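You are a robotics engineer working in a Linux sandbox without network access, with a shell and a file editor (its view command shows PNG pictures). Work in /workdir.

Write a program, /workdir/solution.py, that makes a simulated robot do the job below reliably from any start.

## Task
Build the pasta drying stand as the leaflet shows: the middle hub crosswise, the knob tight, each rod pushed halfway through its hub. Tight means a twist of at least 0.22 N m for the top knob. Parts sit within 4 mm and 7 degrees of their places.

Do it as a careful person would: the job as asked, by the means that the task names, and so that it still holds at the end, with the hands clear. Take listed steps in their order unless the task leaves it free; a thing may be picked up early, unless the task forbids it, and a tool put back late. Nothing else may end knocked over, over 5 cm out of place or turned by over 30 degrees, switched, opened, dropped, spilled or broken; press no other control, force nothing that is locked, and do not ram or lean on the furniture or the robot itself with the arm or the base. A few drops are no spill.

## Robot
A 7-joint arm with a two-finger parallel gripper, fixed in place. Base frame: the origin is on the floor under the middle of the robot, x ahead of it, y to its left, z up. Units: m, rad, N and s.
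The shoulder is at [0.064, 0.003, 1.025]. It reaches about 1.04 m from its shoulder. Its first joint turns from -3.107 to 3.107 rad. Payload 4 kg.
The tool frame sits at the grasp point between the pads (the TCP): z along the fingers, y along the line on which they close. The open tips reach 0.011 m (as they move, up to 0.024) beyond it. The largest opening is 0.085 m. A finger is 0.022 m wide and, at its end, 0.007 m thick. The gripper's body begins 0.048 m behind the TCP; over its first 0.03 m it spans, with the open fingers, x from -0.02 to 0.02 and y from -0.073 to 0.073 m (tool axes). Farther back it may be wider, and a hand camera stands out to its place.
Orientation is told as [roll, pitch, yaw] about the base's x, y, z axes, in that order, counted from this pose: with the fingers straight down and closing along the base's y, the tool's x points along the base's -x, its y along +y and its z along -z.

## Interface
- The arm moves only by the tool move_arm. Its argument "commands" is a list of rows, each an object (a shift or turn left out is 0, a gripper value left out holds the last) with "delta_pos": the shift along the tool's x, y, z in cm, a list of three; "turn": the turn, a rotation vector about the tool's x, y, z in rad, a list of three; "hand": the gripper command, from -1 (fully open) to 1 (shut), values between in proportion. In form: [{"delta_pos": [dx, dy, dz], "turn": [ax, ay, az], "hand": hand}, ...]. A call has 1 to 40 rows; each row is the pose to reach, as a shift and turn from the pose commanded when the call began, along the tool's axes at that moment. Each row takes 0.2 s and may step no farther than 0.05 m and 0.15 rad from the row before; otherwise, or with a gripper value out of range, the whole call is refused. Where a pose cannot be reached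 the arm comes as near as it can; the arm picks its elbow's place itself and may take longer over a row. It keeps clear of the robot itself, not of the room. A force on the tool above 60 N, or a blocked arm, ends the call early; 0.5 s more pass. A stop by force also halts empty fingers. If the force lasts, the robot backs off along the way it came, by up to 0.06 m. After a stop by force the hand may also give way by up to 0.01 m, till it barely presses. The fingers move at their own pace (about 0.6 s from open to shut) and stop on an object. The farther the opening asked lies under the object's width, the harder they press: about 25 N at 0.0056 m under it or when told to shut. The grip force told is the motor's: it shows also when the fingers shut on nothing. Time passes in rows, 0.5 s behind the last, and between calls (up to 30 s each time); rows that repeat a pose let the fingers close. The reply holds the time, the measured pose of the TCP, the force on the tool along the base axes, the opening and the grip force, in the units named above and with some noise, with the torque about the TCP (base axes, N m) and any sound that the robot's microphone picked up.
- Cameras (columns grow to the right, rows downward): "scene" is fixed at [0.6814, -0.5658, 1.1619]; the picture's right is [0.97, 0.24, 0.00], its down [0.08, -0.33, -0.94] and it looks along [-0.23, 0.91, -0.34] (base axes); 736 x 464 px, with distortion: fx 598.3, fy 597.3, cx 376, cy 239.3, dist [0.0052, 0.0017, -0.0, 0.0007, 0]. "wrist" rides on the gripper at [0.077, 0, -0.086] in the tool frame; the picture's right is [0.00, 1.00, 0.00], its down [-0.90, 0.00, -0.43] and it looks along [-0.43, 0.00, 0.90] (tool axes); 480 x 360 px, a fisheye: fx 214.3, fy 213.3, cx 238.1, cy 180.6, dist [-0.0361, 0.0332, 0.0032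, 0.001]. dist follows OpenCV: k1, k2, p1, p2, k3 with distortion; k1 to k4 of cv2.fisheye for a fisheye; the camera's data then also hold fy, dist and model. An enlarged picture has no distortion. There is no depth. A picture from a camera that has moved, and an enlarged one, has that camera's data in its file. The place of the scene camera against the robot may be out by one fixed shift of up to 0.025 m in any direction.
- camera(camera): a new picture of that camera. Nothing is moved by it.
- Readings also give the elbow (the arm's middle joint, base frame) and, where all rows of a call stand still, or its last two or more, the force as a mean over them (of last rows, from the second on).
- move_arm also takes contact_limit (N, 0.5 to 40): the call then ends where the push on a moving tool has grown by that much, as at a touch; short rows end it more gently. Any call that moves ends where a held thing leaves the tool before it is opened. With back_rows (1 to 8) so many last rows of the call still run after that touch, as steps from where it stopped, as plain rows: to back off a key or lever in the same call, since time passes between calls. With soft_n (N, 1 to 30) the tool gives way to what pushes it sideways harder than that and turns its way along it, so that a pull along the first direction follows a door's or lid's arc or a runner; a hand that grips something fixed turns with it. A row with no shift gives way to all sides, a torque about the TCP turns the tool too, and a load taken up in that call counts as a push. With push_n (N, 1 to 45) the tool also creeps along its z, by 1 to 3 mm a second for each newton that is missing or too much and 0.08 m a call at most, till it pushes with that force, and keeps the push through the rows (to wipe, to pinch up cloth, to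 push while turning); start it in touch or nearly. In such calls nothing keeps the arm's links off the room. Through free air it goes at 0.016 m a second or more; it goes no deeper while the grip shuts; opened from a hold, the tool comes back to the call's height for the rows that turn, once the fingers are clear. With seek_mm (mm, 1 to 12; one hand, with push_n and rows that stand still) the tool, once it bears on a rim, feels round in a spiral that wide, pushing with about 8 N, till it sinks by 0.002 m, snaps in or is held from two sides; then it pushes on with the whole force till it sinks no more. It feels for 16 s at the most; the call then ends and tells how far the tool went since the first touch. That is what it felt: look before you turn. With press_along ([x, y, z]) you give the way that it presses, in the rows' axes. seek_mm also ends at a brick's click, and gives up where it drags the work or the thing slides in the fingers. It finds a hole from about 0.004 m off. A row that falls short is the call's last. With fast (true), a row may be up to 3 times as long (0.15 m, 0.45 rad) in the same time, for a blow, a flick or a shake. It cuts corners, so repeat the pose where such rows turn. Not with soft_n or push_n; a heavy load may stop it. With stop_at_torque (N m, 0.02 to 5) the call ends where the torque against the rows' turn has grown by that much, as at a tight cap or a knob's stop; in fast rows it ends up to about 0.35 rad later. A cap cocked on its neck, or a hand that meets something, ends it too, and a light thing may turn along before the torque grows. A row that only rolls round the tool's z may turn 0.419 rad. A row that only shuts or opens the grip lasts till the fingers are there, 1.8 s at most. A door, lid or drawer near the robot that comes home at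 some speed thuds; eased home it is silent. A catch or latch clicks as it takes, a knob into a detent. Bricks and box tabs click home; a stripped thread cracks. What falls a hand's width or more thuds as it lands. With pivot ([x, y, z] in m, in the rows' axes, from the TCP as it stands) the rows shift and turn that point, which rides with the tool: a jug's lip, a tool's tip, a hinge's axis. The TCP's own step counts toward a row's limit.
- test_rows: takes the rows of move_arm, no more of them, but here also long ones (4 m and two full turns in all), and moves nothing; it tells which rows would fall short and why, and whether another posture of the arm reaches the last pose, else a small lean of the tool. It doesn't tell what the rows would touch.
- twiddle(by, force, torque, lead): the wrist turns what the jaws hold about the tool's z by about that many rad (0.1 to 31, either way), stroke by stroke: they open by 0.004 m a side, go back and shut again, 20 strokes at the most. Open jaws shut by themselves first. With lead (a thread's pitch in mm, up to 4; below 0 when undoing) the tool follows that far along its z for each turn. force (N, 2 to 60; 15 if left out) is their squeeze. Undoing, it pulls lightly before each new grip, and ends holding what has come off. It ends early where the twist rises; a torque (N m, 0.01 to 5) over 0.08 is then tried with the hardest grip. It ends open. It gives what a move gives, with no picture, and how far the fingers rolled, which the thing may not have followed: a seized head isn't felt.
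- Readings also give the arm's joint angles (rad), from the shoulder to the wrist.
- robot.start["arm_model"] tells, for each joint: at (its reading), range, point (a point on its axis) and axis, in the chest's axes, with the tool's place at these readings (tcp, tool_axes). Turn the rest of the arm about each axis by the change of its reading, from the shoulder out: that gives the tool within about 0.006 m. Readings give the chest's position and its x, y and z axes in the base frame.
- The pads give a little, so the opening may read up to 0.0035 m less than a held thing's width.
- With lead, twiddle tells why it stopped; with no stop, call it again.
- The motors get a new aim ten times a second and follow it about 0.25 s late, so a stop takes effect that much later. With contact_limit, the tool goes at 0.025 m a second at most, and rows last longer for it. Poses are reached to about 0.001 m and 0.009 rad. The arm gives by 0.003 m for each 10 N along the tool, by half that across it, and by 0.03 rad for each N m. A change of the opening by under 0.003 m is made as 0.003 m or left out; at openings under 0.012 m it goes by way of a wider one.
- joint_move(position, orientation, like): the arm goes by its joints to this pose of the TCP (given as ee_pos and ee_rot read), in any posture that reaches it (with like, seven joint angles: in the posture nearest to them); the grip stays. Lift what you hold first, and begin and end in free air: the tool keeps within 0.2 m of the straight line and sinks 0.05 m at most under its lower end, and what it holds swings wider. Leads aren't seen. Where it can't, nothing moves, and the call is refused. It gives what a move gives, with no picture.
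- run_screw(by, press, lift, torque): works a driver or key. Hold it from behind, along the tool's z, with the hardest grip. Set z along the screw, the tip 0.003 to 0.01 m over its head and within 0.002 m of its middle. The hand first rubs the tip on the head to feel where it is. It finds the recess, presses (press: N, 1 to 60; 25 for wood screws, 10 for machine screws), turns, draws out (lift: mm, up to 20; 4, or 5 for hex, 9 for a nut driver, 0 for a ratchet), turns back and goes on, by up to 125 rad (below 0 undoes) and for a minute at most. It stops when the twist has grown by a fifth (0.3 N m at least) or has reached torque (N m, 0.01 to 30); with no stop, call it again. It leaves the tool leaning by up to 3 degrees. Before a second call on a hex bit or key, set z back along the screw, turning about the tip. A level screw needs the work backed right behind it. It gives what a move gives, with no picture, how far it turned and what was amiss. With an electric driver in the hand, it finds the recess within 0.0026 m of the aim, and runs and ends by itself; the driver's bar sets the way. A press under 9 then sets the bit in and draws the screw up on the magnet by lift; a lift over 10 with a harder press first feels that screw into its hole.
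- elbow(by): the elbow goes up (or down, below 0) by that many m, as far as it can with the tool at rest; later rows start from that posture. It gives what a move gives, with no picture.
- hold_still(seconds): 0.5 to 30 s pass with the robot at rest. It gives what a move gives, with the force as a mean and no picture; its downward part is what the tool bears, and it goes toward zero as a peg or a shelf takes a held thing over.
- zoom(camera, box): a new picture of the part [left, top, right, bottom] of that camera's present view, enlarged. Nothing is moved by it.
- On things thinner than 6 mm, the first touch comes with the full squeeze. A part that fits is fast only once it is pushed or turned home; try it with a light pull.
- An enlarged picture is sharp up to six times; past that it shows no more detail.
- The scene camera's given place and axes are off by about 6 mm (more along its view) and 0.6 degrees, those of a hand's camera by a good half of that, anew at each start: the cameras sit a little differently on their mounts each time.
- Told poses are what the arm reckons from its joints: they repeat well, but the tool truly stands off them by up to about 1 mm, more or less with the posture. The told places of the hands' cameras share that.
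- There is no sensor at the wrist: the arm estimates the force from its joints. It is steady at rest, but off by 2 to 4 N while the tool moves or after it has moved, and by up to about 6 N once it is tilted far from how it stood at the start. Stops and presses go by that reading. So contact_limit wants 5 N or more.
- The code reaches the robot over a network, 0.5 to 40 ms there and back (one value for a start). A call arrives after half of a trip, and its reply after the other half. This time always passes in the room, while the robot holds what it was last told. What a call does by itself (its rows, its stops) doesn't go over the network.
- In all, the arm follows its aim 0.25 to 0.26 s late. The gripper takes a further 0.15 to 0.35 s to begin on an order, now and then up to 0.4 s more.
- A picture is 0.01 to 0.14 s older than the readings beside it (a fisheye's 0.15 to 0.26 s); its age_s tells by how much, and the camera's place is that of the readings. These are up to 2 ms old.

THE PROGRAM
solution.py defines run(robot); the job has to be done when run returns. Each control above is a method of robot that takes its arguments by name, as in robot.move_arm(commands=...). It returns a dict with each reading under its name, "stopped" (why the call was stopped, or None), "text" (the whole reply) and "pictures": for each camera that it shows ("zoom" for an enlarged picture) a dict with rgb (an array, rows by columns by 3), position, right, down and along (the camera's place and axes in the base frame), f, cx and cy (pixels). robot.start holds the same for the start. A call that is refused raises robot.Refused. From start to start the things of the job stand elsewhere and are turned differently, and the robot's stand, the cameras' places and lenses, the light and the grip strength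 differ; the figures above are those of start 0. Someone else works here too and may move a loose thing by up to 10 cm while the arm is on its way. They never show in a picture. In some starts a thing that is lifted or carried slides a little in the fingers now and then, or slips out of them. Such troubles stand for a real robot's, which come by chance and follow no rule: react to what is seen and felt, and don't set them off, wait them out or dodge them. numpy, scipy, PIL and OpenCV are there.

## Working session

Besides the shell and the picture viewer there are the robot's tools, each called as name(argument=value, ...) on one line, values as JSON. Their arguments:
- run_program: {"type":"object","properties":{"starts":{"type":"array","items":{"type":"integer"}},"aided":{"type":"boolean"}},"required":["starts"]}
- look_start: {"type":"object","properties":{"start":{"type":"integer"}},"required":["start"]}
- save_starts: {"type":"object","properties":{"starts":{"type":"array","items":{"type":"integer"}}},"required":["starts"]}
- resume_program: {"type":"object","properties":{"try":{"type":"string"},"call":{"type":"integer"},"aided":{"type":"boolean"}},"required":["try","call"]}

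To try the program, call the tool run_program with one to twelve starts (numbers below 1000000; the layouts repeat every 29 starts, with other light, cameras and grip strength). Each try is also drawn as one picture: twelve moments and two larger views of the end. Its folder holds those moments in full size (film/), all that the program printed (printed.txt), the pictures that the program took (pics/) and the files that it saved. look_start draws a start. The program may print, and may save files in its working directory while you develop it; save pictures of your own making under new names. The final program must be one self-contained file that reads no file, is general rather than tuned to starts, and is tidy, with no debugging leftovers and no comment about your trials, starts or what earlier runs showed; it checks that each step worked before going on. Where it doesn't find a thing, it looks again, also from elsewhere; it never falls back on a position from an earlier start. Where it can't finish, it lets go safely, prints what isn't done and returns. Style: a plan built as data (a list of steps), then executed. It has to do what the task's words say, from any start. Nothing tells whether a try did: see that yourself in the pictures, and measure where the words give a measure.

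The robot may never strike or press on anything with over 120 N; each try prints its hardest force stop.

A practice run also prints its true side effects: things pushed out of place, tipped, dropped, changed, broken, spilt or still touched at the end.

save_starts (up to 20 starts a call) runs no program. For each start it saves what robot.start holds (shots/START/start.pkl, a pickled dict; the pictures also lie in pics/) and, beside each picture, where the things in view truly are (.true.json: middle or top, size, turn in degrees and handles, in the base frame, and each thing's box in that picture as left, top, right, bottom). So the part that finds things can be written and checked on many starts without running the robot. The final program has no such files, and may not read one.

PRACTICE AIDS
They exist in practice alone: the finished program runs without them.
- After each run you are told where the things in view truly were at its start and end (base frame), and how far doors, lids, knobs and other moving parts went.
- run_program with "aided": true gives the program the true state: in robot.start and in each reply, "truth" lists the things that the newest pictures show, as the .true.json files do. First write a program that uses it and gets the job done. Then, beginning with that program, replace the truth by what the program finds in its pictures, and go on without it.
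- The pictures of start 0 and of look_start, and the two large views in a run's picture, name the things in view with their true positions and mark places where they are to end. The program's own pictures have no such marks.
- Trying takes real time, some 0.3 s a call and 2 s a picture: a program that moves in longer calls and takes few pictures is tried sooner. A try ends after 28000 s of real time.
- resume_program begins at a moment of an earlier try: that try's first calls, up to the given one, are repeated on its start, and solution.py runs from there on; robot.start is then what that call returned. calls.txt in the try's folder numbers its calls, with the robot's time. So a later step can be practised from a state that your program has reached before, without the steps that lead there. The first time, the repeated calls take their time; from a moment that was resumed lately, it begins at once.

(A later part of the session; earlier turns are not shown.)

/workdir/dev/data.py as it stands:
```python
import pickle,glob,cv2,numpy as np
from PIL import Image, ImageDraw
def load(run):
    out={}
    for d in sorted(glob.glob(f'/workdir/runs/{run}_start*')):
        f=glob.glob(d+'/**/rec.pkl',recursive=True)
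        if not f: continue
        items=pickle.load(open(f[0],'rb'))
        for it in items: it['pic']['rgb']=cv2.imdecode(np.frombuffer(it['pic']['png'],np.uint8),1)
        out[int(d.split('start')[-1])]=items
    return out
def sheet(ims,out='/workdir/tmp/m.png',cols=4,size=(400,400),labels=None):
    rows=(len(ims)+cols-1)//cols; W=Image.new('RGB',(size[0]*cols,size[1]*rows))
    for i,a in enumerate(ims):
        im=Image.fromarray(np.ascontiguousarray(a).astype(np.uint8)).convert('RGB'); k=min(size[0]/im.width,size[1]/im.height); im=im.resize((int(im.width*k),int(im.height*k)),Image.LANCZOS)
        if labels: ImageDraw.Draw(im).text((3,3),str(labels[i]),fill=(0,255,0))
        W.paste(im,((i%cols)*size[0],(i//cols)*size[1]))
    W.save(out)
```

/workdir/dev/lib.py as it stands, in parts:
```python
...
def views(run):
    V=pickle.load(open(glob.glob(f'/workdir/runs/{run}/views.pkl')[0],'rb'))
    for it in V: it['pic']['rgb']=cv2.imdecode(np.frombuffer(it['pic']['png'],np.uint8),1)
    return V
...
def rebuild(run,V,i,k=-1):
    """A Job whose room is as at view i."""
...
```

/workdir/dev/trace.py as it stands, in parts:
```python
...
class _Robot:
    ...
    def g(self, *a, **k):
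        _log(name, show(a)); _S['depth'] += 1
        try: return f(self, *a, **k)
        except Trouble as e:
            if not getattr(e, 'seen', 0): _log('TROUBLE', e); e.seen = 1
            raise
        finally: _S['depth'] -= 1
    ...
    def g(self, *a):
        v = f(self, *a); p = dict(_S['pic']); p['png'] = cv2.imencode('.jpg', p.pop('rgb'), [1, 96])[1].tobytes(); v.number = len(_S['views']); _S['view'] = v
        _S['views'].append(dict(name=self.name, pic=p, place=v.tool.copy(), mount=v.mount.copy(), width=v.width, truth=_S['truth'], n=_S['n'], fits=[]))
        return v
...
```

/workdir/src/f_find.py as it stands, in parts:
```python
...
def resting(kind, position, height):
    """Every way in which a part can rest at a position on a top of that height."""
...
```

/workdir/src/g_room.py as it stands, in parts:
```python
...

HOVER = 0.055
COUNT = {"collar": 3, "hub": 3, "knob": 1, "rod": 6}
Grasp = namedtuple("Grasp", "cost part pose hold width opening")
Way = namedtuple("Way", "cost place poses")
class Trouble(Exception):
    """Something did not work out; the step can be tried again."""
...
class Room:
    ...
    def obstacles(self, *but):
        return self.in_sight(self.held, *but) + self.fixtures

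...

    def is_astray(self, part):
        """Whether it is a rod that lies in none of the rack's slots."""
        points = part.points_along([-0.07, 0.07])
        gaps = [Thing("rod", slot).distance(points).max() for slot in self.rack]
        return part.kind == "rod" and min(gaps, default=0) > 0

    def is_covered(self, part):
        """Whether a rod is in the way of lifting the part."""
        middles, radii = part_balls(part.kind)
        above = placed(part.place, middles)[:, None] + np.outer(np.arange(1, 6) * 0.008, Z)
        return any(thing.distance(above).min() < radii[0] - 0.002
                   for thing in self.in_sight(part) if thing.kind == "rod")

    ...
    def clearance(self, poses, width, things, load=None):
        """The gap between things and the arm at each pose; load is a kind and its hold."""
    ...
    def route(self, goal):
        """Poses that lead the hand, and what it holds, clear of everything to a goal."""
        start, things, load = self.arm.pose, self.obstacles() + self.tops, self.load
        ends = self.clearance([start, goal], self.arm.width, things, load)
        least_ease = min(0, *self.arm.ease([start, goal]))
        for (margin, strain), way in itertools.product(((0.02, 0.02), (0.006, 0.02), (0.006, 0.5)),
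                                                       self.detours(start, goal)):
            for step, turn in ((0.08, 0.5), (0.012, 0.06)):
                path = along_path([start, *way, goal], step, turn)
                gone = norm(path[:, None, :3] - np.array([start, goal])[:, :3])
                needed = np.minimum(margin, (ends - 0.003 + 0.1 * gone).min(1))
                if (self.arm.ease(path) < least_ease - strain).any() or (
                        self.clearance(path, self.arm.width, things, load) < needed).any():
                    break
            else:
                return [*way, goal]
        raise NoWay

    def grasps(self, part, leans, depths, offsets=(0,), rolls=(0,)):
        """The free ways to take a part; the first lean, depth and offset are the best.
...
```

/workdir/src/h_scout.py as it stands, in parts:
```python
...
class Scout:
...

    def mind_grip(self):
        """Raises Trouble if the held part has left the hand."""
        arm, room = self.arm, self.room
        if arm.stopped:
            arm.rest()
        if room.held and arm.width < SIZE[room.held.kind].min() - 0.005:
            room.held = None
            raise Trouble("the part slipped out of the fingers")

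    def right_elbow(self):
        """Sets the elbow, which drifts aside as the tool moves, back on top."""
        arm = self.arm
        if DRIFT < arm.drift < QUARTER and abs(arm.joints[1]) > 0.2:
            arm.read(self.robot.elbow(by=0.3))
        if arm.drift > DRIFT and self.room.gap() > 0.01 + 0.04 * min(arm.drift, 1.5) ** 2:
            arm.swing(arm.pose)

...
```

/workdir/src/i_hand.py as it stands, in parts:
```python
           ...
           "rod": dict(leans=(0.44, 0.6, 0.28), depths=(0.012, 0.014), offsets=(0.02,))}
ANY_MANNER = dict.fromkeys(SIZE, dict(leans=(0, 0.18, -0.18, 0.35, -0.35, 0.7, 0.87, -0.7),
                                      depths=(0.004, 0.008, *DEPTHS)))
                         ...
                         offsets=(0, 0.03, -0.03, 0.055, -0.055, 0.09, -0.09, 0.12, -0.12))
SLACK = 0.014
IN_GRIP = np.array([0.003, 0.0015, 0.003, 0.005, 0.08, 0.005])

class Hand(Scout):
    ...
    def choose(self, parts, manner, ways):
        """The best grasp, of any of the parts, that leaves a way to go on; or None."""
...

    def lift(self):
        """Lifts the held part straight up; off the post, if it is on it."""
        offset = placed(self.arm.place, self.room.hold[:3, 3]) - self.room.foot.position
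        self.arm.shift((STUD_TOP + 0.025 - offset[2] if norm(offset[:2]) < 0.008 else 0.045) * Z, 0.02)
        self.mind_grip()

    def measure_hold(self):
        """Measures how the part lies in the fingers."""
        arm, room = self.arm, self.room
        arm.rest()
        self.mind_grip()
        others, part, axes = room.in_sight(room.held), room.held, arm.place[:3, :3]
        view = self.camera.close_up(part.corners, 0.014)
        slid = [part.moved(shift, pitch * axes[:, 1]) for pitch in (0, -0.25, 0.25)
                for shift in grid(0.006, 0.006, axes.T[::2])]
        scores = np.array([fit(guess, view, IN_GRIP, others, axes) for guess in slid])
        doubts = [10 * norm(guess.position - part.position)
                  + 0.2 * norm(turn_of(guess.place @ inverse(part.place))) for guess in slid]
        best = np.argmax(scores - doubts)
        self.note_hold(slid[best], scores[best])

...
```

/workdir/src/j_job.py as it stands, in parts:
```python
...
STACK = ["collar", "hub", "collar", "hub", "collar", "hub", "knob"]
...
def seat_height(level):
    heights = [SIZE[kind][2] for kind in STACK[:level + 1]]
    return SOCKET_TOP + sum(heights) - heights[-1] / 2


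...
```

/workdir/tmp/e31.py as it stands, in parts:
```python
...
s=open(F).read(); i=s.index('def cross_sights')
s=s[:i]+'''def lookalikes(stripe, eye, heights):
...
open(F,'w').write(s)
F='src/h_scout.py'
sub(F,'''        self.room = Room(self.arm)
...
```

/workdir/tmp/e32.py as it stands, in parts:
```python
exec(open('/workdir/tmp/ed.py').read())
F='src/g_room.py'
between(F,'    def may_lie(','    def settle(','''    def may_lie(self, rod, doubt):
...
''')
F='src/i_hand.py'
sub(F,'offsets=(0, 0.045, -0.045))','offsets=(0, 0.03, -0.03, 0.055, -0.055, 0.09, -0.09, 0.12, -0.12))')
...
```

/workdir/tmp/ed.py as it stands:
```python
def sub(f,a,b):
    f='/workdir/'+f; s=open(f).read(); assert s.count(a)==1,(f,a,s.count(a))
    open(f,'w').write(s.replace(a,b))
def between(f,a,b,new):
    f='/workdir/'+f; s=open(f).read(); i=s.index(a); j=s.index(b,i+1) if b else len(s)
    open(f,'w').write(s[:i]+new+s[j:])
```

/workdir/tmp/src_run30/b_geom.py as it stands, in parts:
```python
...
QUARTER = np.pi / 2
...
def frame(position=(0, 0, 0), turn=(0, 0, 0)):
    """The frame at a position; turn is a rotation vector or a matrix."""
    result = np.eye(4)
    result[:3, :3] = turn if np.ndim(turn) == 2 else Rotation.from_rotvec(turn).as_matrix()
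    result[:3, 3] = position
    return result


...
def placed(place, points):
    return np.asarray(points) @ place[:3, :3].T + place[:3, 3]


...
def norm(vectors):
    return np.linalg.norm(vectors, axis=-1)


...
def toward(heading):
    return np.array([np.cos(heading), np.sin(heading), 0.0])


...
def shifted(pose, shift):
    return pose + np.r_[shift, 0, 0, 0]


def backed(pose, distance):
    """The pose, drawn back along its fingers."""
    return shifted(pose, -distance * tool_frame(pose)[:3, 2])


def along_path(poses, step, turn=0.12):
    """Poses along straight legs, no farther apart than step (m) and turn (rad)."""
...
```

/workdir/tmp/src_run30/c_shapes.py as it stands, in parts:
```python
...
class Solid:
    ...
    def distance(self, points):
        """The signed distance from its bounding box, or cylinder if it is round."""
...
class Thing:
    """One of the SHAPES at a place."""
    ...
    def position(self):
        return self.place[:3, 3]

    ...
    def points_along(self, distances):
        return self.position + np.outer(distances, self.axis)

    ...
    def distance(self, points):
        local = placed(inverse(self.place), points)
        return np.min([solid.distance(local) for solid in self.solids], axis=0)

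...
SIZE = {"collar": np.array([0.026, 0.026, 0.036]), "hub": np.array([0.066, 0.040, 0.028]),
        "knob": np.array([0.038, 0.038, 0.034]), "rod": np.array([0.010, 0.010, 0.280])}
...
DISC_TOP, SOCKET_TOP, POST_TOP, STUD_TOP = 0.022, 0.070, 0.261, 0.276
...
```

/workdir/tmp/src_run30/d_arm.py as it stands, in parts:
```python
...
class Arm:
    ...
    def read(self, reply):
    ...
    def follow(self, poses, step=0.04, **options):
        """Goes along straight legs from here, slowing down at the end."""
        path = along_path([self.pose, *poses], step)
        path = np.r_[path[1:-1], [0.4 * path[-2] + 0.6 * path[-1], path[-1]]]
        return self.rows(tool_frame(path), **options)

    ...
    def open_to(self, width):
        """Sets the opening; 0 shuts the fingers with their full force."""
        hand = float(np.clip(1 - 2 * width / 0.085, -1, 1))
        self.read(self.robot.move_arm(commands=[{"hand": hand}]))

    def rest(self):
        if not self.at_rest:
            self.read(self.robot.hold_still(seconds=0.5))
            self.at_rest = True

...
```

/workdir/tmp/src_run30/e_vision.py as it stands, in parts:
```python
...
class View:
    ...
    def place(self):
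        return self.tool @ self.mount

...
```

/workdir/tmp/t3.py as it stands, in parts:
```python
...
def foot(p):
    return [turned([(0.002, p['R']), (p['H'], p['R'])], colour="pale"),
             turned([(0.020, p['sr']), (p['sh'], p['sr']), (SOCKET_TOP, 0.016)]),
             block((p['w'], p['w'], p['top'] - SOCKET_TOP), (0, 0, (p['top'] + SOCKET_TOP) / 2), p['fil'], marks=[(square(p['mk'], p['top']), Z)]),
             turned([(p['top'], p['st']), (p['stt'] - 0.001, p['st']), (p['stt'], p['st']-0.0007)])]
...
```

```bash
cd /workdir && for r in 61 67 59; do echo == $r; grep -E "DROP|TROUBLE|=====|!!" runs/032_start$r/log.txt | sed 's/  */ /g' | cut -c1-130 | uniq -f2 | tail -16; done; grep -h PROBE runs/032_start62/log.txt runs/032_start71/log.txt | cut -c1-150; awk '/top hub on the post/{p=1} p' runs/032_start67/log.txt | head -5; grep -E "identify.*hub" runs/032_start67/log.txt | tail -3
```

```text
== 61
 198.2 #147 TROUBLE the part slipped out of the fingers
 233.5 #174 !! move_arm thud [0.4861, 0.3089, 1.0022] 0.0544 
 238.7 #179 carry_out ===== put the second collar on the post (real 280)
 264.2 #197 DROP collar [ 0.7 0.2 298.7]
 265.3 #198 !! move_arm thud [0.4864, 0.3017, 1.0621] 0.0348 
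 269.8 #201 TROUBLE the part slipped out of the fingers
 274.6 #206 carry_out ===== put the middle hub on the post, crosswise (real 306)
 303.0 #226 DROP hub [ 0.4 -0.5 295.2]
 308.6 #230 TROUBLE the part slipped out of the fingers
 312.2 #234 carry_out ===== put the third collar on the post (real 338)
 334.0 #247 DROP collar [-44.2 -40.6 301.6]
 335.1 #248 !! move_arm thud [0.442, 0.2619, 1.0656] 0.034 
 339.6 #251 TROUBLE the part slipped out of the fingers
 502.4 #394 TROUBLE there is no clear way
 502.4 #398 carry_out ===== draw the hand clear (real 740)
 502.4 #399 TROUBLE there is no clear way
== 67
 174.7 #129 TROUBLE the part slipped out of the fingers
 221.3 #162 !! move_arm thud [0.4289, 0.3565, 1.0025] 0.055 
 226.3 #167 carry_out ===== put the second collar on the post (real 254)
 269.2 #199 carry_out ===== put the middle hub on the post, crosswise (real 287)
 290.0 #213 DROP hub [-142.1 156.9 178.3]
 291.1 #214 !! move_arm thud [0.2832, 0.5115, 0.9443] 0.0488 
 295.6 #217 TROUBLE the part slipped out of the fingers
 314.1 #232 !! move_arm stopped in row 4: the held thing left the tool None [0.2824, 0.512, 0.8242] 0.0 
 315.1 #233 TROUBLE the part slipped out of the fingers
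 353.0 #262 carry_out ===== put the third collar on the post (real 367)
 369.4 #274 DROP collar [-95.8 58.3 222.4]
 370.3 #275 !! move_arm thud [0.326, 0.416, 0.9855] 0.0347 
 374.6 #278 TROUBLE the part slipped out of the fingers
 415.3 #310 carry_out ===== put the top hub on the post (real 419)
 415.3 #310 TROUBLE no hub can be taken
 415.3 #310 carry_out ===== draw the hand clear (real 425)
== 59
 173.6 #141 !! move_arm thud [0.4007, 0.3695, 0.9964] 0.0403 
 179.7 #147 carry_out ===== put the lowest hub on the post (real 232)
 217.2 #172 !! move_arm thud [0.4085, 0.3682, 1.0019] 0.0536 
 222.4 #177 carry_out ===== put the second collar on the post (real 277)
 271.0 #212 carry_out ===== put the middle hub on the post, crosswise (real 317)
 286.0 #222 DROP hub [-206.5 106.2 139.4]
 287.2 #223 !! move_arm thud [0.1917, 0.4845, 0.9068] 0.0476 
 291.5 #226 TROUBLE the part slipped out of the fingers
 332.2 #258 carry_out ===== put the third collar on the post (real 372)
 386.9 #295 TROUBLE the stand is not where it was
 398.9 #305 DROP collar [ 0. -0.4 283.3]
 405.7 #310 TROUBLE the hand did not get where it should
 409.7 #313 !! move_arm stopped in row 4: the held thing left the tool None [0.2819, 0.4206, 0.9993] 0.0 
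 410.7 #314 TROUBLE the hand did not get where it should
 589.7 #506 TROUBLE no collar can be taken
 589.7 #506 carry_out ===== draw the hand clear (real 749)
 791.0 #472   PROBE before [('marble foot', 38.0), ('top knob', -76.0)]
 794.3 #474   PROBE rest [-0.11, -0.31, -0.15]
 795.0 #476   PROBE [ -3. -22.   6.] [('marble foot', 38.0), ('top knob', -76.0)]
 795.8 #478   PROBE [ -7. -28.   6.] [('marble foot', 38.0), ('top knob', -76.0)]
 796.5 #480   PROBE [ -1. -25.   9.] [('marble foot', 38.0), ('top knob', -76.0)]
 797.2 #482   PROBE [  2. -23.  10.] [('marble foot', 38.0), ('top knob', -76.0)]
 797.9 #484   PROBE [ -1. -26.  14.] [('marble foot', 38.0), ('top knob', -76.0)]
 798.6 #486   PROBE [ -5. -38.  13.] [('marble foot', 38.0), ('top knob', -76.0)]
 799.3 #488   PROBE [ -7. -42.  17.] [('marble foot', 38.0), ('top knob', -77.0)]
 800.0 #490   PROBE [ -7. -42.  17.] [('marble foot', 38.0), ('top knob', -77.0)]
 822.1 #447   PROBE before [('marble foot', -36.0), ('top knob', 72.0)]
 825.3 #449   PROBE rest [-0.14, -0.38, 0.13]
 826.0 #451   PROBE [-20. -39.  39.] [('marble foot', -36.0), ('top knob', 72.0)]
 415.3 #310  carry_out ===== put the top hub on the post (real 419)
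 415.3 #310   fetch 
 415.3 #310    search 
 415.3 #310    TROUBLE no hub can be taken
 415.3 #310   fetch 
 179.1 #134      identify v39 hub 0.87 [376.5 325.  787.5] moved [-9.1 17.6 13.6] [  0.    0.  128.8] err [-0.5  0.  -0.5] tilt 0
 300.7 #223      identify v50 hub 0.97 [284.1 517.5 766. ] moved [ 1.7  8.  -8. ] [ 0.   0.  81.2] err [ 0.1 -0.5  0. ] tilt 0
 319.2 #238      identify v53 hub 0.97 [283.6 517.1 766.3] moved [ 1.3  6.4 -7.6] [ 0.   0.  80.9] err [-0.4  0.1  0.3] tilt 0
```

```bash
cd /workdir && awk '/339.6 #251/{p=1} p' runs/032_start61/log.txt | grep -vE "identify.* 0\.[0-6]" | sed 's/  */ /g' | cut -c1-150 | head -60; echo; awk '/third collar on the post/{p=1} p' runs/032_start59/log.txt | sed 's/  */ /g' | cut -c1-150 | head -44
```

```text
 339.6 #251 TROUBLE the part slipped out of the fingers
 339.6 #251 fetch 
 339.6 #251 search 
 339.6 #251 go [ 405 310 1056] [42 0 25]
 340.9 #252 scan 
 342.0 #264 go [ 582 133 1056] [42 0 25]
 358.0 #266 scan 
 359.0 #278 go [ 228 487 1056] [42 0 25]
 372.3 #282 scan 
 373.3 #294 go [ 440 -8 1056] [42 0 25]
 390.3 #300 scan 
 391.4 #312 go [ 264 169 1056] [42 0 25]
 405.1 #314 scan 
 406.2 #326 go [ 84 314 1067] [64 0 11]
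 426.8 #330 scan 
 427.9 #342 go [ 703 257 1067] [42 0 11]
 442.4 #346 scan 
 443.4 #358 go [ 526 434 1067] [42 0 11]
 457.5 #360 scan 
 458.5 #372 go [ 349 611 1067] [42 0 11]
 477.2 #376 scan 
 478.2 #379 identify v154 collar 0.82 [444.9 263.6 792. ] moved [-2.9 42.5 17.7] [ 0. 0. 40.8] err [-0.1 -1.4 0. ] tilt 0
 481.5 #380 go [476 227 849] [-49 0 -40]
 491.8 #385 look_again 
 492.9 #387 fit v155 collar 0.89 [444.5 264.9 791.9] moved [-0.3 1.4 -0.1] [ 0. 0. -1.5] err [-0.5 -0.1 -0.1] tilt 0
 494.9 #388 go [475 228 849] [-51 0 -40]
 495.9 #389 close_on collar [453 255 807] [-51 0 -40] w 0.026 cost 2.41
 501.3 #392 set_down 
 501.3 #392 measure_hold 
 502.4 #394 hold v156 collar 0.91 [445.5 263.9 837.2] moved [ 0.4 -0.3 0.4] [-1.1 -0.9 0.1] err [-0.5 -0.1 0.2] tilt 0
 502.4 #394 go [369 506 816] [-30 0 -42]
 502.4 #394 TROUBLE there is no clear way
 502.4 #394 set_down 
 502.4 #394 measure_hold 
 502.4 #395 hold v157 collar 0.91 [445.8 263.4 837.4] moved [ 0.3 -0.5 0.2] [-0.5 -0.4 0. ] err [-0.2 -0.6 0.4] tilt 0
 502.4 #395 go [369 506 815] [-30 0 -42]
 502.4 #395 TROUBLE there is no clear way
 502.4 #395 fetch 
 502.4 #395 set_down 
 502.4 #395 measure_hold 
 502.4 #396 hold v158 collar 0.89 [445.9 263.2 837.6] moved [ 0.1 -0.2 0.1] [0.2 0.1 0. ] err [-0.1 -0.8 0.6] tilt 0
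 502.4 #396 go [369 506 815] [-30 0 -42]
 502.4 #396 TROUBLE there is no clear way
 502.4 #396 fetch 
 502.4 #396 set_down 
 502.4 #396 measure_hold 
 502.4 #397 hold v159 collar 0.88 [445.9 263.3 837.4] moved [-0. 0.1 -0.1] [-0.5 -0.4 0. ] err [-0.1 -0.7 0.4] tilt 0
 502.4 #397 go [369 506 815] [-30 0 -43]
 502.4 #397 TROUBLE there is no clear way
 502.4 #397 set_down 
 502.4 #397 measure_hold 
 502.4 #398 hold v160 collar 0.90 [445.9 263.3 837.5] moved [-0. -0. 0.1] [0.2 0.1 0. ] err [-0.1 -0.7 0.5] tilt 0
 502.4 #398 go [369 506 815] [-30 0 -42]
 502.4 #398 TROUBLE there is no clear way
 502.4 #398 carry_out ===== draw the hand clear (real 740)
 502.4 #398 set_down 
 502.4 #398 measure_hold 
 502.4 #399 hold v161 collar 0.90 [445.9 263.3 837.5] moved [ 0. 0. -0.] [-0.1 -0.1 0. ] err [-0.1 -0.7 0.5] tilt 0
 502.4 #399 go [369 506 815] [-30 0 -43]
 502.4 #399 TROUBLE there is no clear way

 332.2 #258 carry_out ===== put the third collar on the post (real 372)
 332.2 #258 fetch 
 332.2 #258 search 
 334.4 #259 go [406 295 850] [-40 0 -40]
 342.0 #263 look_again 
 343.0 #265 fit v77 collar 0.87 [369.4 323.6 791.7] moved [-0.1 -2.4 -0.9] [0. 0. 0.1] err [ 1.4 -0.4 -0.3] tilt 0
 343.0 #265 go [404 294 846] [-40 0 -40]
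 344.9 #266 close_on collar [377 317 804] [-40 0 -40] w 0.026 cost 2.13
 350.2 #269 set_down 
 350.2 #269 measure_hold 
 351.2 #271 hold v78 collar 0.85 [369.5 322.6 835.5] moved [-1.8 1.6 -0.8] [-1.1 -1.2 0. ] err [-0.5 1.6 -1.5] tilt 0
 351.2 #271 go [117 568 814] [ -4 0 -42]
 363.8 #277 release 
 366.4 #279 search 
 367.8 #280 go [ 82 570 836] [-5 0 20]
 370.5 #281 look_again 
 371.5 #283 fit v79 collar 0.98 [106.5 568.7 772.3] moved [ 1.6 0.5 -0.5] [-0. 0. 0.1] err [0.5 0.7 2.3] tilt 0
 371.5 #283 go [ 84 571 835] [-4 0 20]
 372.6 #284 close_on collar [102 569 784] [-4 0 20] w 0.026 cost 0.31
 378.6 #287 go [ 351 412 1067] [-36 0 20]
 385.9 #292 measure_hold 
 386.9 #294 hold v80 collar 0.83 [ 354.4 408.1 1053.8] moved [-0.6 -0. -1.6] [-0. 0.1 -0. ] err [0.4 0.1 0.8] tilt 0
 386.9 #294 measure_stand 
 386.9 #295 fit v81 foot 0.05 [404.2 374.1 753. ] moved [0.9 0.2 0. ] [ 0. 0. -0.] err [31.2 15.1 1. ] tilt 0
 386.9 #295 TROUBLE the stand is not where it was
 386.9 #295 find_stand_again 
 386.9 #295 go [ 374 393 1092] [-36 0 25]
 390.8 #298 best/1 v82 foot 0.55 [376.6 360.2 753. ] moved [-1.6 1.3 0. ] [0. 0. 0.] err [3.6 1.2 1. ] tilt 0
 390.8 #299 best/9 v83 hub 0.87 [373.7 359.5 937. ] moved [-2.9 -0.8 0. ] [ 0. 0. -22.2] err [0.7 0.5 1. ] tilt 0
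 390.8 #299 fetch 
 390.8 #299 go [ 340 414 1068] [-58 0 20]
 393.0 #300 measure_hold 
 394.0 #302 hold v84 collar 0.85 [ 342.1 410.1 1056.6] moved [ 0.2 -0.7 1.7] [0.9 0.6 0.1] err [ 1.1 -0.9 2.6] tilt 0
 394.0 #302 measure_stand 
 394.0 #303 fit v85 foot 0.75 [374.1 360.1 753. ] moved [0.4 0.6 0. ] [ 0. 0. -0.6] err [1.1 1.1 1. ] tilt 0
 394.0 #303 go [ 372 365 1063] [-58 0 22]
 398.9 #305 DROP collar [ 0. -0.4 283.3]
 404.1 #309 go [ 296 487 1023] [-58 0 25]
 405.7 #310 TROUBLE the hand did not get where it should
 405.7 #310 is_seated 
 405.7 #310 go [ 254 448 1023] [-36 0 25]
 407.3 #311 TROUBLE the hand did not get where it should
 407.3 #311 is_seated 
 407.3 #311 go [ 282 426 1017] [-36 0 43]
```

```bash
cd /workdir && cat > tmp/s6.py <<'E'
import json
exec(open('/workdir/dev/lib.py').read())
V=views('032_start59')
for i in range(74,82): print(i,V[i]['n'],[(t['centre'],t['yaw']) for t in V[i]['truth'] if t['name']=='marble foot'])
job,t=rebuild('032_start59',V,78); room=job.room; arm=job.arm
print([(o.kind,round(1000*room.clearance(arm.pose,0.026,[o]).min())) for o in room.obstacles(t) if room.clearance(arm.pose,0.026,[o]).min()<0.02])
V=views('032_start67')
i=max(i for i,it in enumerate(V) if it['fits'] and it['fits'][-1]['kind']=='collar')
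job,t=rebuild('032_start67',V,i); room=job.room; arm=job.arm
hub=[x for x in room.loose if x.kind=='hub'][0]; print(hub.position-room.foot.position,len(room.stack))
for n in (5,3,1):
    room.stack=room.stack[:n]; G=list(room.grasps(hub,**ANY_MANNER['hub'])); print(n,len(G),[np.round(np.degrees(g.pose[3:])) for g in G[:6]])
E
python3 tmp/s6.py; grep -E "^2(6[6-9]|7[0-7]) " runs/032_start59/q.txt | cut -c1-170
```

```text
74 244 [([0.402, 0.373, 0.89], -126.0)]
75 245 [([0.402, 0.373, 0.89], -126.0)]
76 258 [([0.402, 0.373, 0.89], -126.0)]
77 265 [([0.402, 0.373, 0.89], -126.0)]
78 271 [([0.402, 0.372, 0.89], -126.0)]
79 283 [([0.373, 0.359, 0.89], -150.0)]
80 294 [([0.373, 0.359, 0.89], -150.0)]
81 295 [([0.373, 0.359, 0.89], -150.0)]
[('collar', 19), ('hub', -2), ('collar', 20), ('hub', 15)]
[-0.05 -0.04  0.04] 4
5 0 []
3 0 []
1 0 []
266 move_arm 2 [0.4045, 0.2934, 0.8458] [0.237, 0.833, -0.131, 1.56, -0.539, 1.201, -0.738] [0.6, -0.1, 1.0] 0.0353 []
267 move_arm 11 [0.3767, 0.317, 0.8042] [0.283, 0.88, -0.155, 1.646, -0.581, 1.049, -0.703] [0.1, -0.1, 0.7] 0.0353 []
268 move_arm 1 [0.377, 0.3169, 0.8037] [0.283, 0.881, -0.155, 1.642, -0.578, 1.051, -0.7] [0.1, 0.5, 1.0] 0.0259 []
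269 move_arm 4 [0.3789, 0.3144, 0.8482] [0.278, 0.798, -0.15, 1.632, -0.571, 1.134, -0.756] [2.8, -5.9, -4.3] 0.0259 []
272 move_arm 4 [0.3248, 0.2968, 0.9306] [0.267, 0.562, -0.164, 1.772, -0.576, 1.215, -0.813] [1.5, -4.3, -4.7] 0.0259 []
273 move_arm 4 [0.2722, 0.2819, 1.0079] [0.258, 0.339, -0.18, 1.84, -0.583, 1.342, -0.894] [-0.2, -0.5, -0.7] 0.0259 []
274 move_arm 5 [0.2218, 0.3765, 0.9448] [0.494, 0.536, -0.276, 1.791, -0.588, 1.154, -0.923] [1.8, -0.3, -1.4] 0.0259 []
275 move_arm 5 [0.1698, 0.4719, 0.8799] [0.742, 0.787, -0.316, 1.576, -0.531, 1.098, -0.965] [0.8, 0.2, 0.2] 0.0259 []
276 move_arm 5 [0.1167, 0.5674, 0.8137] [0.977, 1.072, -0.312, 1.183, -0.445, 1.206, -1.019] [1.8, 0.3, 1.1] 0.0259 []
277 move_arm 11 [0.1177, 0.5672, 0.7853] [0.977, 1.119, -0.309, 1.183, -0.445, 1.169, -0.991] [0.4, -0.8, 1.4] 0.0259 []
```

```bash
cd /workdir && cat > tmp/e33.py <<'E'
exec(open('/workdir/tmp/ed.py').read())
F='src/h_scout.py'
between(F,'    def mind_grip(','    def right_elbow(','''    def mind_grip(self):
        """Raises Trouble if the held part has left the hand, which then opens."""
        arm, room = self.arm, self.room
        has_left = "left the tool" in (arm.stopped or "")
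        if arm.stopped:
            arm.rest()
        if room.held and (has_left or arm.width < SIZE[room.held.kind].min() - 0.005):
            arm.open_to(np.abs(room.hold[1, :3]) @ SIZE[room.held.kind] + SLACK)
            room.held = None
            raise Trouble("the part slipped out of the fingers")

''')
sub(F,'''        arm = self.arm
        for goal in along_path(''','''        arm = self.arm
        self.mind_grip()
        for goal in along_path(''')
F='src/g_room.py'
sub(F,'HOVER = 0.055\n','HOVER = 0.055\nSLACK = 0.014\n')
sub(F,'''                needed = np.minimum(margin, (ends - 0.003 + 0.1 * gone).min(1))
''','''                near_ends = np.maximum(ends - 0.003 + 0.1 * gone, np.minimum(ends, 0.003) - 0.0005)
                needed = np.minimum(margin, near_ends.min(1))
''')
between(F,'    def is_astray(','    def is_covered(','''    def is_astray(self, part):
        """Whether it is a rod in none of the rack's slots, or another part right at the foot."""
        if part.kind != "rod":
            return norm((part.position - self.foot.position)[:2]) < 0.105
        points = part.points_along([-0.07, 0.07])
        return min((Thing("rod", slot).distance(points).max() for slot in self.rack), default=0) > 0

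''')
F='src/i_hand.py'
sub(F,'SLACK = 0.014\n','')
sub(F,'leans=(0, 0.18, -0.18, 0.35, -0.35, 0.7, 0.87, -0.7),','leans=(0, 0.18, -0.18, 0.35, -0.35, 0.5, -0.5, 0.6, 0.7, -0.7, 0.87, -0.87),')
between(F,'    def lift(self):','    def measure_hold(','''    def lift(self):
        """Lifts the held part: off the post, or straight up, or else back along the fingers."""
        arm, room = self.arm, self.room
        offset = placed(arm.place, room.hold[:3, 3]) - room.foot.position
        is_on_post = norm(offset[:2]) < 0.008
        goal = shifted(arm.pose, (STUD_TOP + 0.025 - offset[2] if is_on_post else 0.045) * Z)
        gaps = room.clearance([(arm.pose + goal) / 2, goal], arm.width, room.obstacles(), room.load)
        arm.follow([goal if is_on_post or gaps.min() > 0.005 else backed(arm.pose, HOVER)], 0.02)
        self.mind_grip()

''')
E
python3 tmp/e33.py; cat > tmp/s7.py <<'E'
import json
exec(open('/workdir/dev/lib.py').read())
rng=np.random.default_rng(0)
for run in ('032_start67','032_start59','032_start71'):
    V=views(run)
    i=max(i for i,it in enumerate(V) if it['fits'] and it['fits'][-1]['kind']=='collar' and len([o for o in it['fits'][-1]['others'] if o[0]=='foot']))
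    job,t=rebuild(run,V,i); room=job.room; arm=job.arm; room.loose=[]; room.rods={}
    S=[Thing(k,room.foot.place@frame(seat_height(l)*Z,QUARTER*(l//2)*Z)) for l,k in enumerate(STACK[:6])]
    out=[]
    for level in range(6):
        room.stack=S[:level]; ok=0; n=0
        while n<8:
            a=rng.uniform(0,6.3); r=rng.uniform(0.045,0.075)
            P=list(resting(STACK[level],room.foot.position+r*toward(a),room.foot.position[2]+DISC_TOP)); p=P[rng.integers(len(P))]
            if min(s.distance(p.corners-room.foot.position+0.002*Z).min() for s in room.foot.solids[1:])<0 or p.distance(room.foot.position+0.03*Z)<0.03: continue
            n+=1; room.loose=[p]; ok+=bool(job.choose([p],ANY_MANNER[p.kind],job.resting_places))
        out.append(ok)
    print(run,out,flush=True)
E
timeout 550 python3 tmp/s7.py
```

```text
032_start67 [8, 8, 8, 8, 8, 8]
032_start59 [8, 8, 8, 8, 8, 8]
032_start71 [7, 5, 6, 6, 6, 6]
```

```bash
cd /workdir && ls -la . src dev && cat build.sh && wc -l src/*
```

```text
.:
total 148
drwxr-xr-x  11 agent agent   4096 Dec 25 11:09 .
drwxr-xr-x  22 root  root    4096 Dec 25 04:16 ..
drwxr-xr-x   2 agent agent   4096 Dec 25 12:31 __pycache__
-rwxr-xr-x   1 agent agent    528 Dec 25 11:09 build.sh
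drwxr-xr-x   2 agent agent   4096 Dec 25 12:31 dev
drwxr-xr-x   2 agent agent   4096 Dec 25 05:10 exp
drwxr-xr-x   2 agent agent   4096 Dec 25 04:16 pics
drwxr-xr-x 117 agent agent   4096 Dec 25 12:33 runs
drwxr-xr-x  31 agent agent   4096 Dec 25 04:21 shots
-rw-r--r--   1 agent agent 101554 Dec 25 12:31 solution.py
drwxr-xr-x   2 agent agent   4096 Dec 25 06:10 src
drwxr-xr-x   3 agent agent   4096 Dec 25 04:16 start0
drwxr-xr-x   7 agent agent   4096 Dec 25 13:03 tmp

dev:
total 56
drwxr-xr-x  2 agent agent 4096 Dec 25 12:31 .
drwxr-xr-x 11 agent agent 4096 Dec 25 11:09 ..
-rw-r--r--  1 agent agent 2607 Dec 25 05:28 collect1.py
-rw-r--r--  1 agent agent  969 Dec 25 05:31 data.py
-rw-r--r--  1 agent agent  774 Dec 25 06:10 dbg.py
-rw-r--r--  1 agent agent 1097 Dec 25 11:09 drop.py
-rw-r--r--  1 agent agent 2011 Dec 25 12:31 drop2.py
-rw-r--r--  1 agent agent 5734 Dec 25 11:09 fake.py
-rw-r--r--  1 agent agent 1042 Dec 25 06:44 kin.py
-rw-r--r--  1 agent agent 3548 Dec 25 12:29 lib.py
-rw-r--r--  1 agent agent 1383 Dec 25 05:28 rec.py
-rw-r--r--  1 agent agent 5558 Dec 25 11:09 trace.py

src:
total 124
drwxr-xr-x  2 agent agent  4096 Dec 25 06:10 .
drwxr-xr-x 11 agent agent  4096 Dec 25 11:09 ..
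-rw-r--r--  1 agent agent   596 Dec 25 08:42 a_head.py
-rw-r--r--  1 agent agent  2710 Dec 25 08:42 b_geom.py
-rw-r--r--  1 agent agent  8430 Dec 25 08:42 c_shapes.py
-rw-r--r--  1 agent agent  5810 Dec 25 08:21 d_arm.py
-rw-r--r--  1 agent agent  9700 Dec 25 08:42 e_vision.py
-rw-r--r--  1 agent agent  9707 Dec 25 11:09 f_find.py
-rw-r--r--  1 agent agent 14359 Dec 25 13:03 g_room.py
-rw-r--r--  1 agent agent 14612 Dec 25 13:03 h_scout.py
-rw-r--r--  1 agent agent 10137 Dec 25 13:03 i_hand.py
-rw-r--r--  1 agent agent 18322 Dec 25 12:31 j_job.py
#!/bin/bash
# ./build.sh [dev] [extra python]
cd /workdir; cat src/[a-z]_*.py > solution.py
if [ "$1" = dev ]; then
  echo "_TRACED = 'find_stand_again scan search calibrate look_again measure_end find_in_hole measure_hold measure_rod_hold calibrate_scene scan_rack scan_strays measure_stand set_down is_seated turn_knob find_on_post start_rod stroke push_rod is_centred release fetch'.split()" >> solution.py
  cat dev/trace.py >> solution.py; echo "$2" >> solution.py
fi
python3 -m py_compile solution.py && wc -l solution.py
   17 src/a_head.py
   92 src/b_geom.py
  181 src/c_shapes.py
  120 src/d_arm.py
  194 src/e_vision.py
  183 src/f_find.py
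  281 src/g_room.py
  280 src/h_scout.py
  202 src/i_hand.py
  398 src/j_job.py
 1948 total
```

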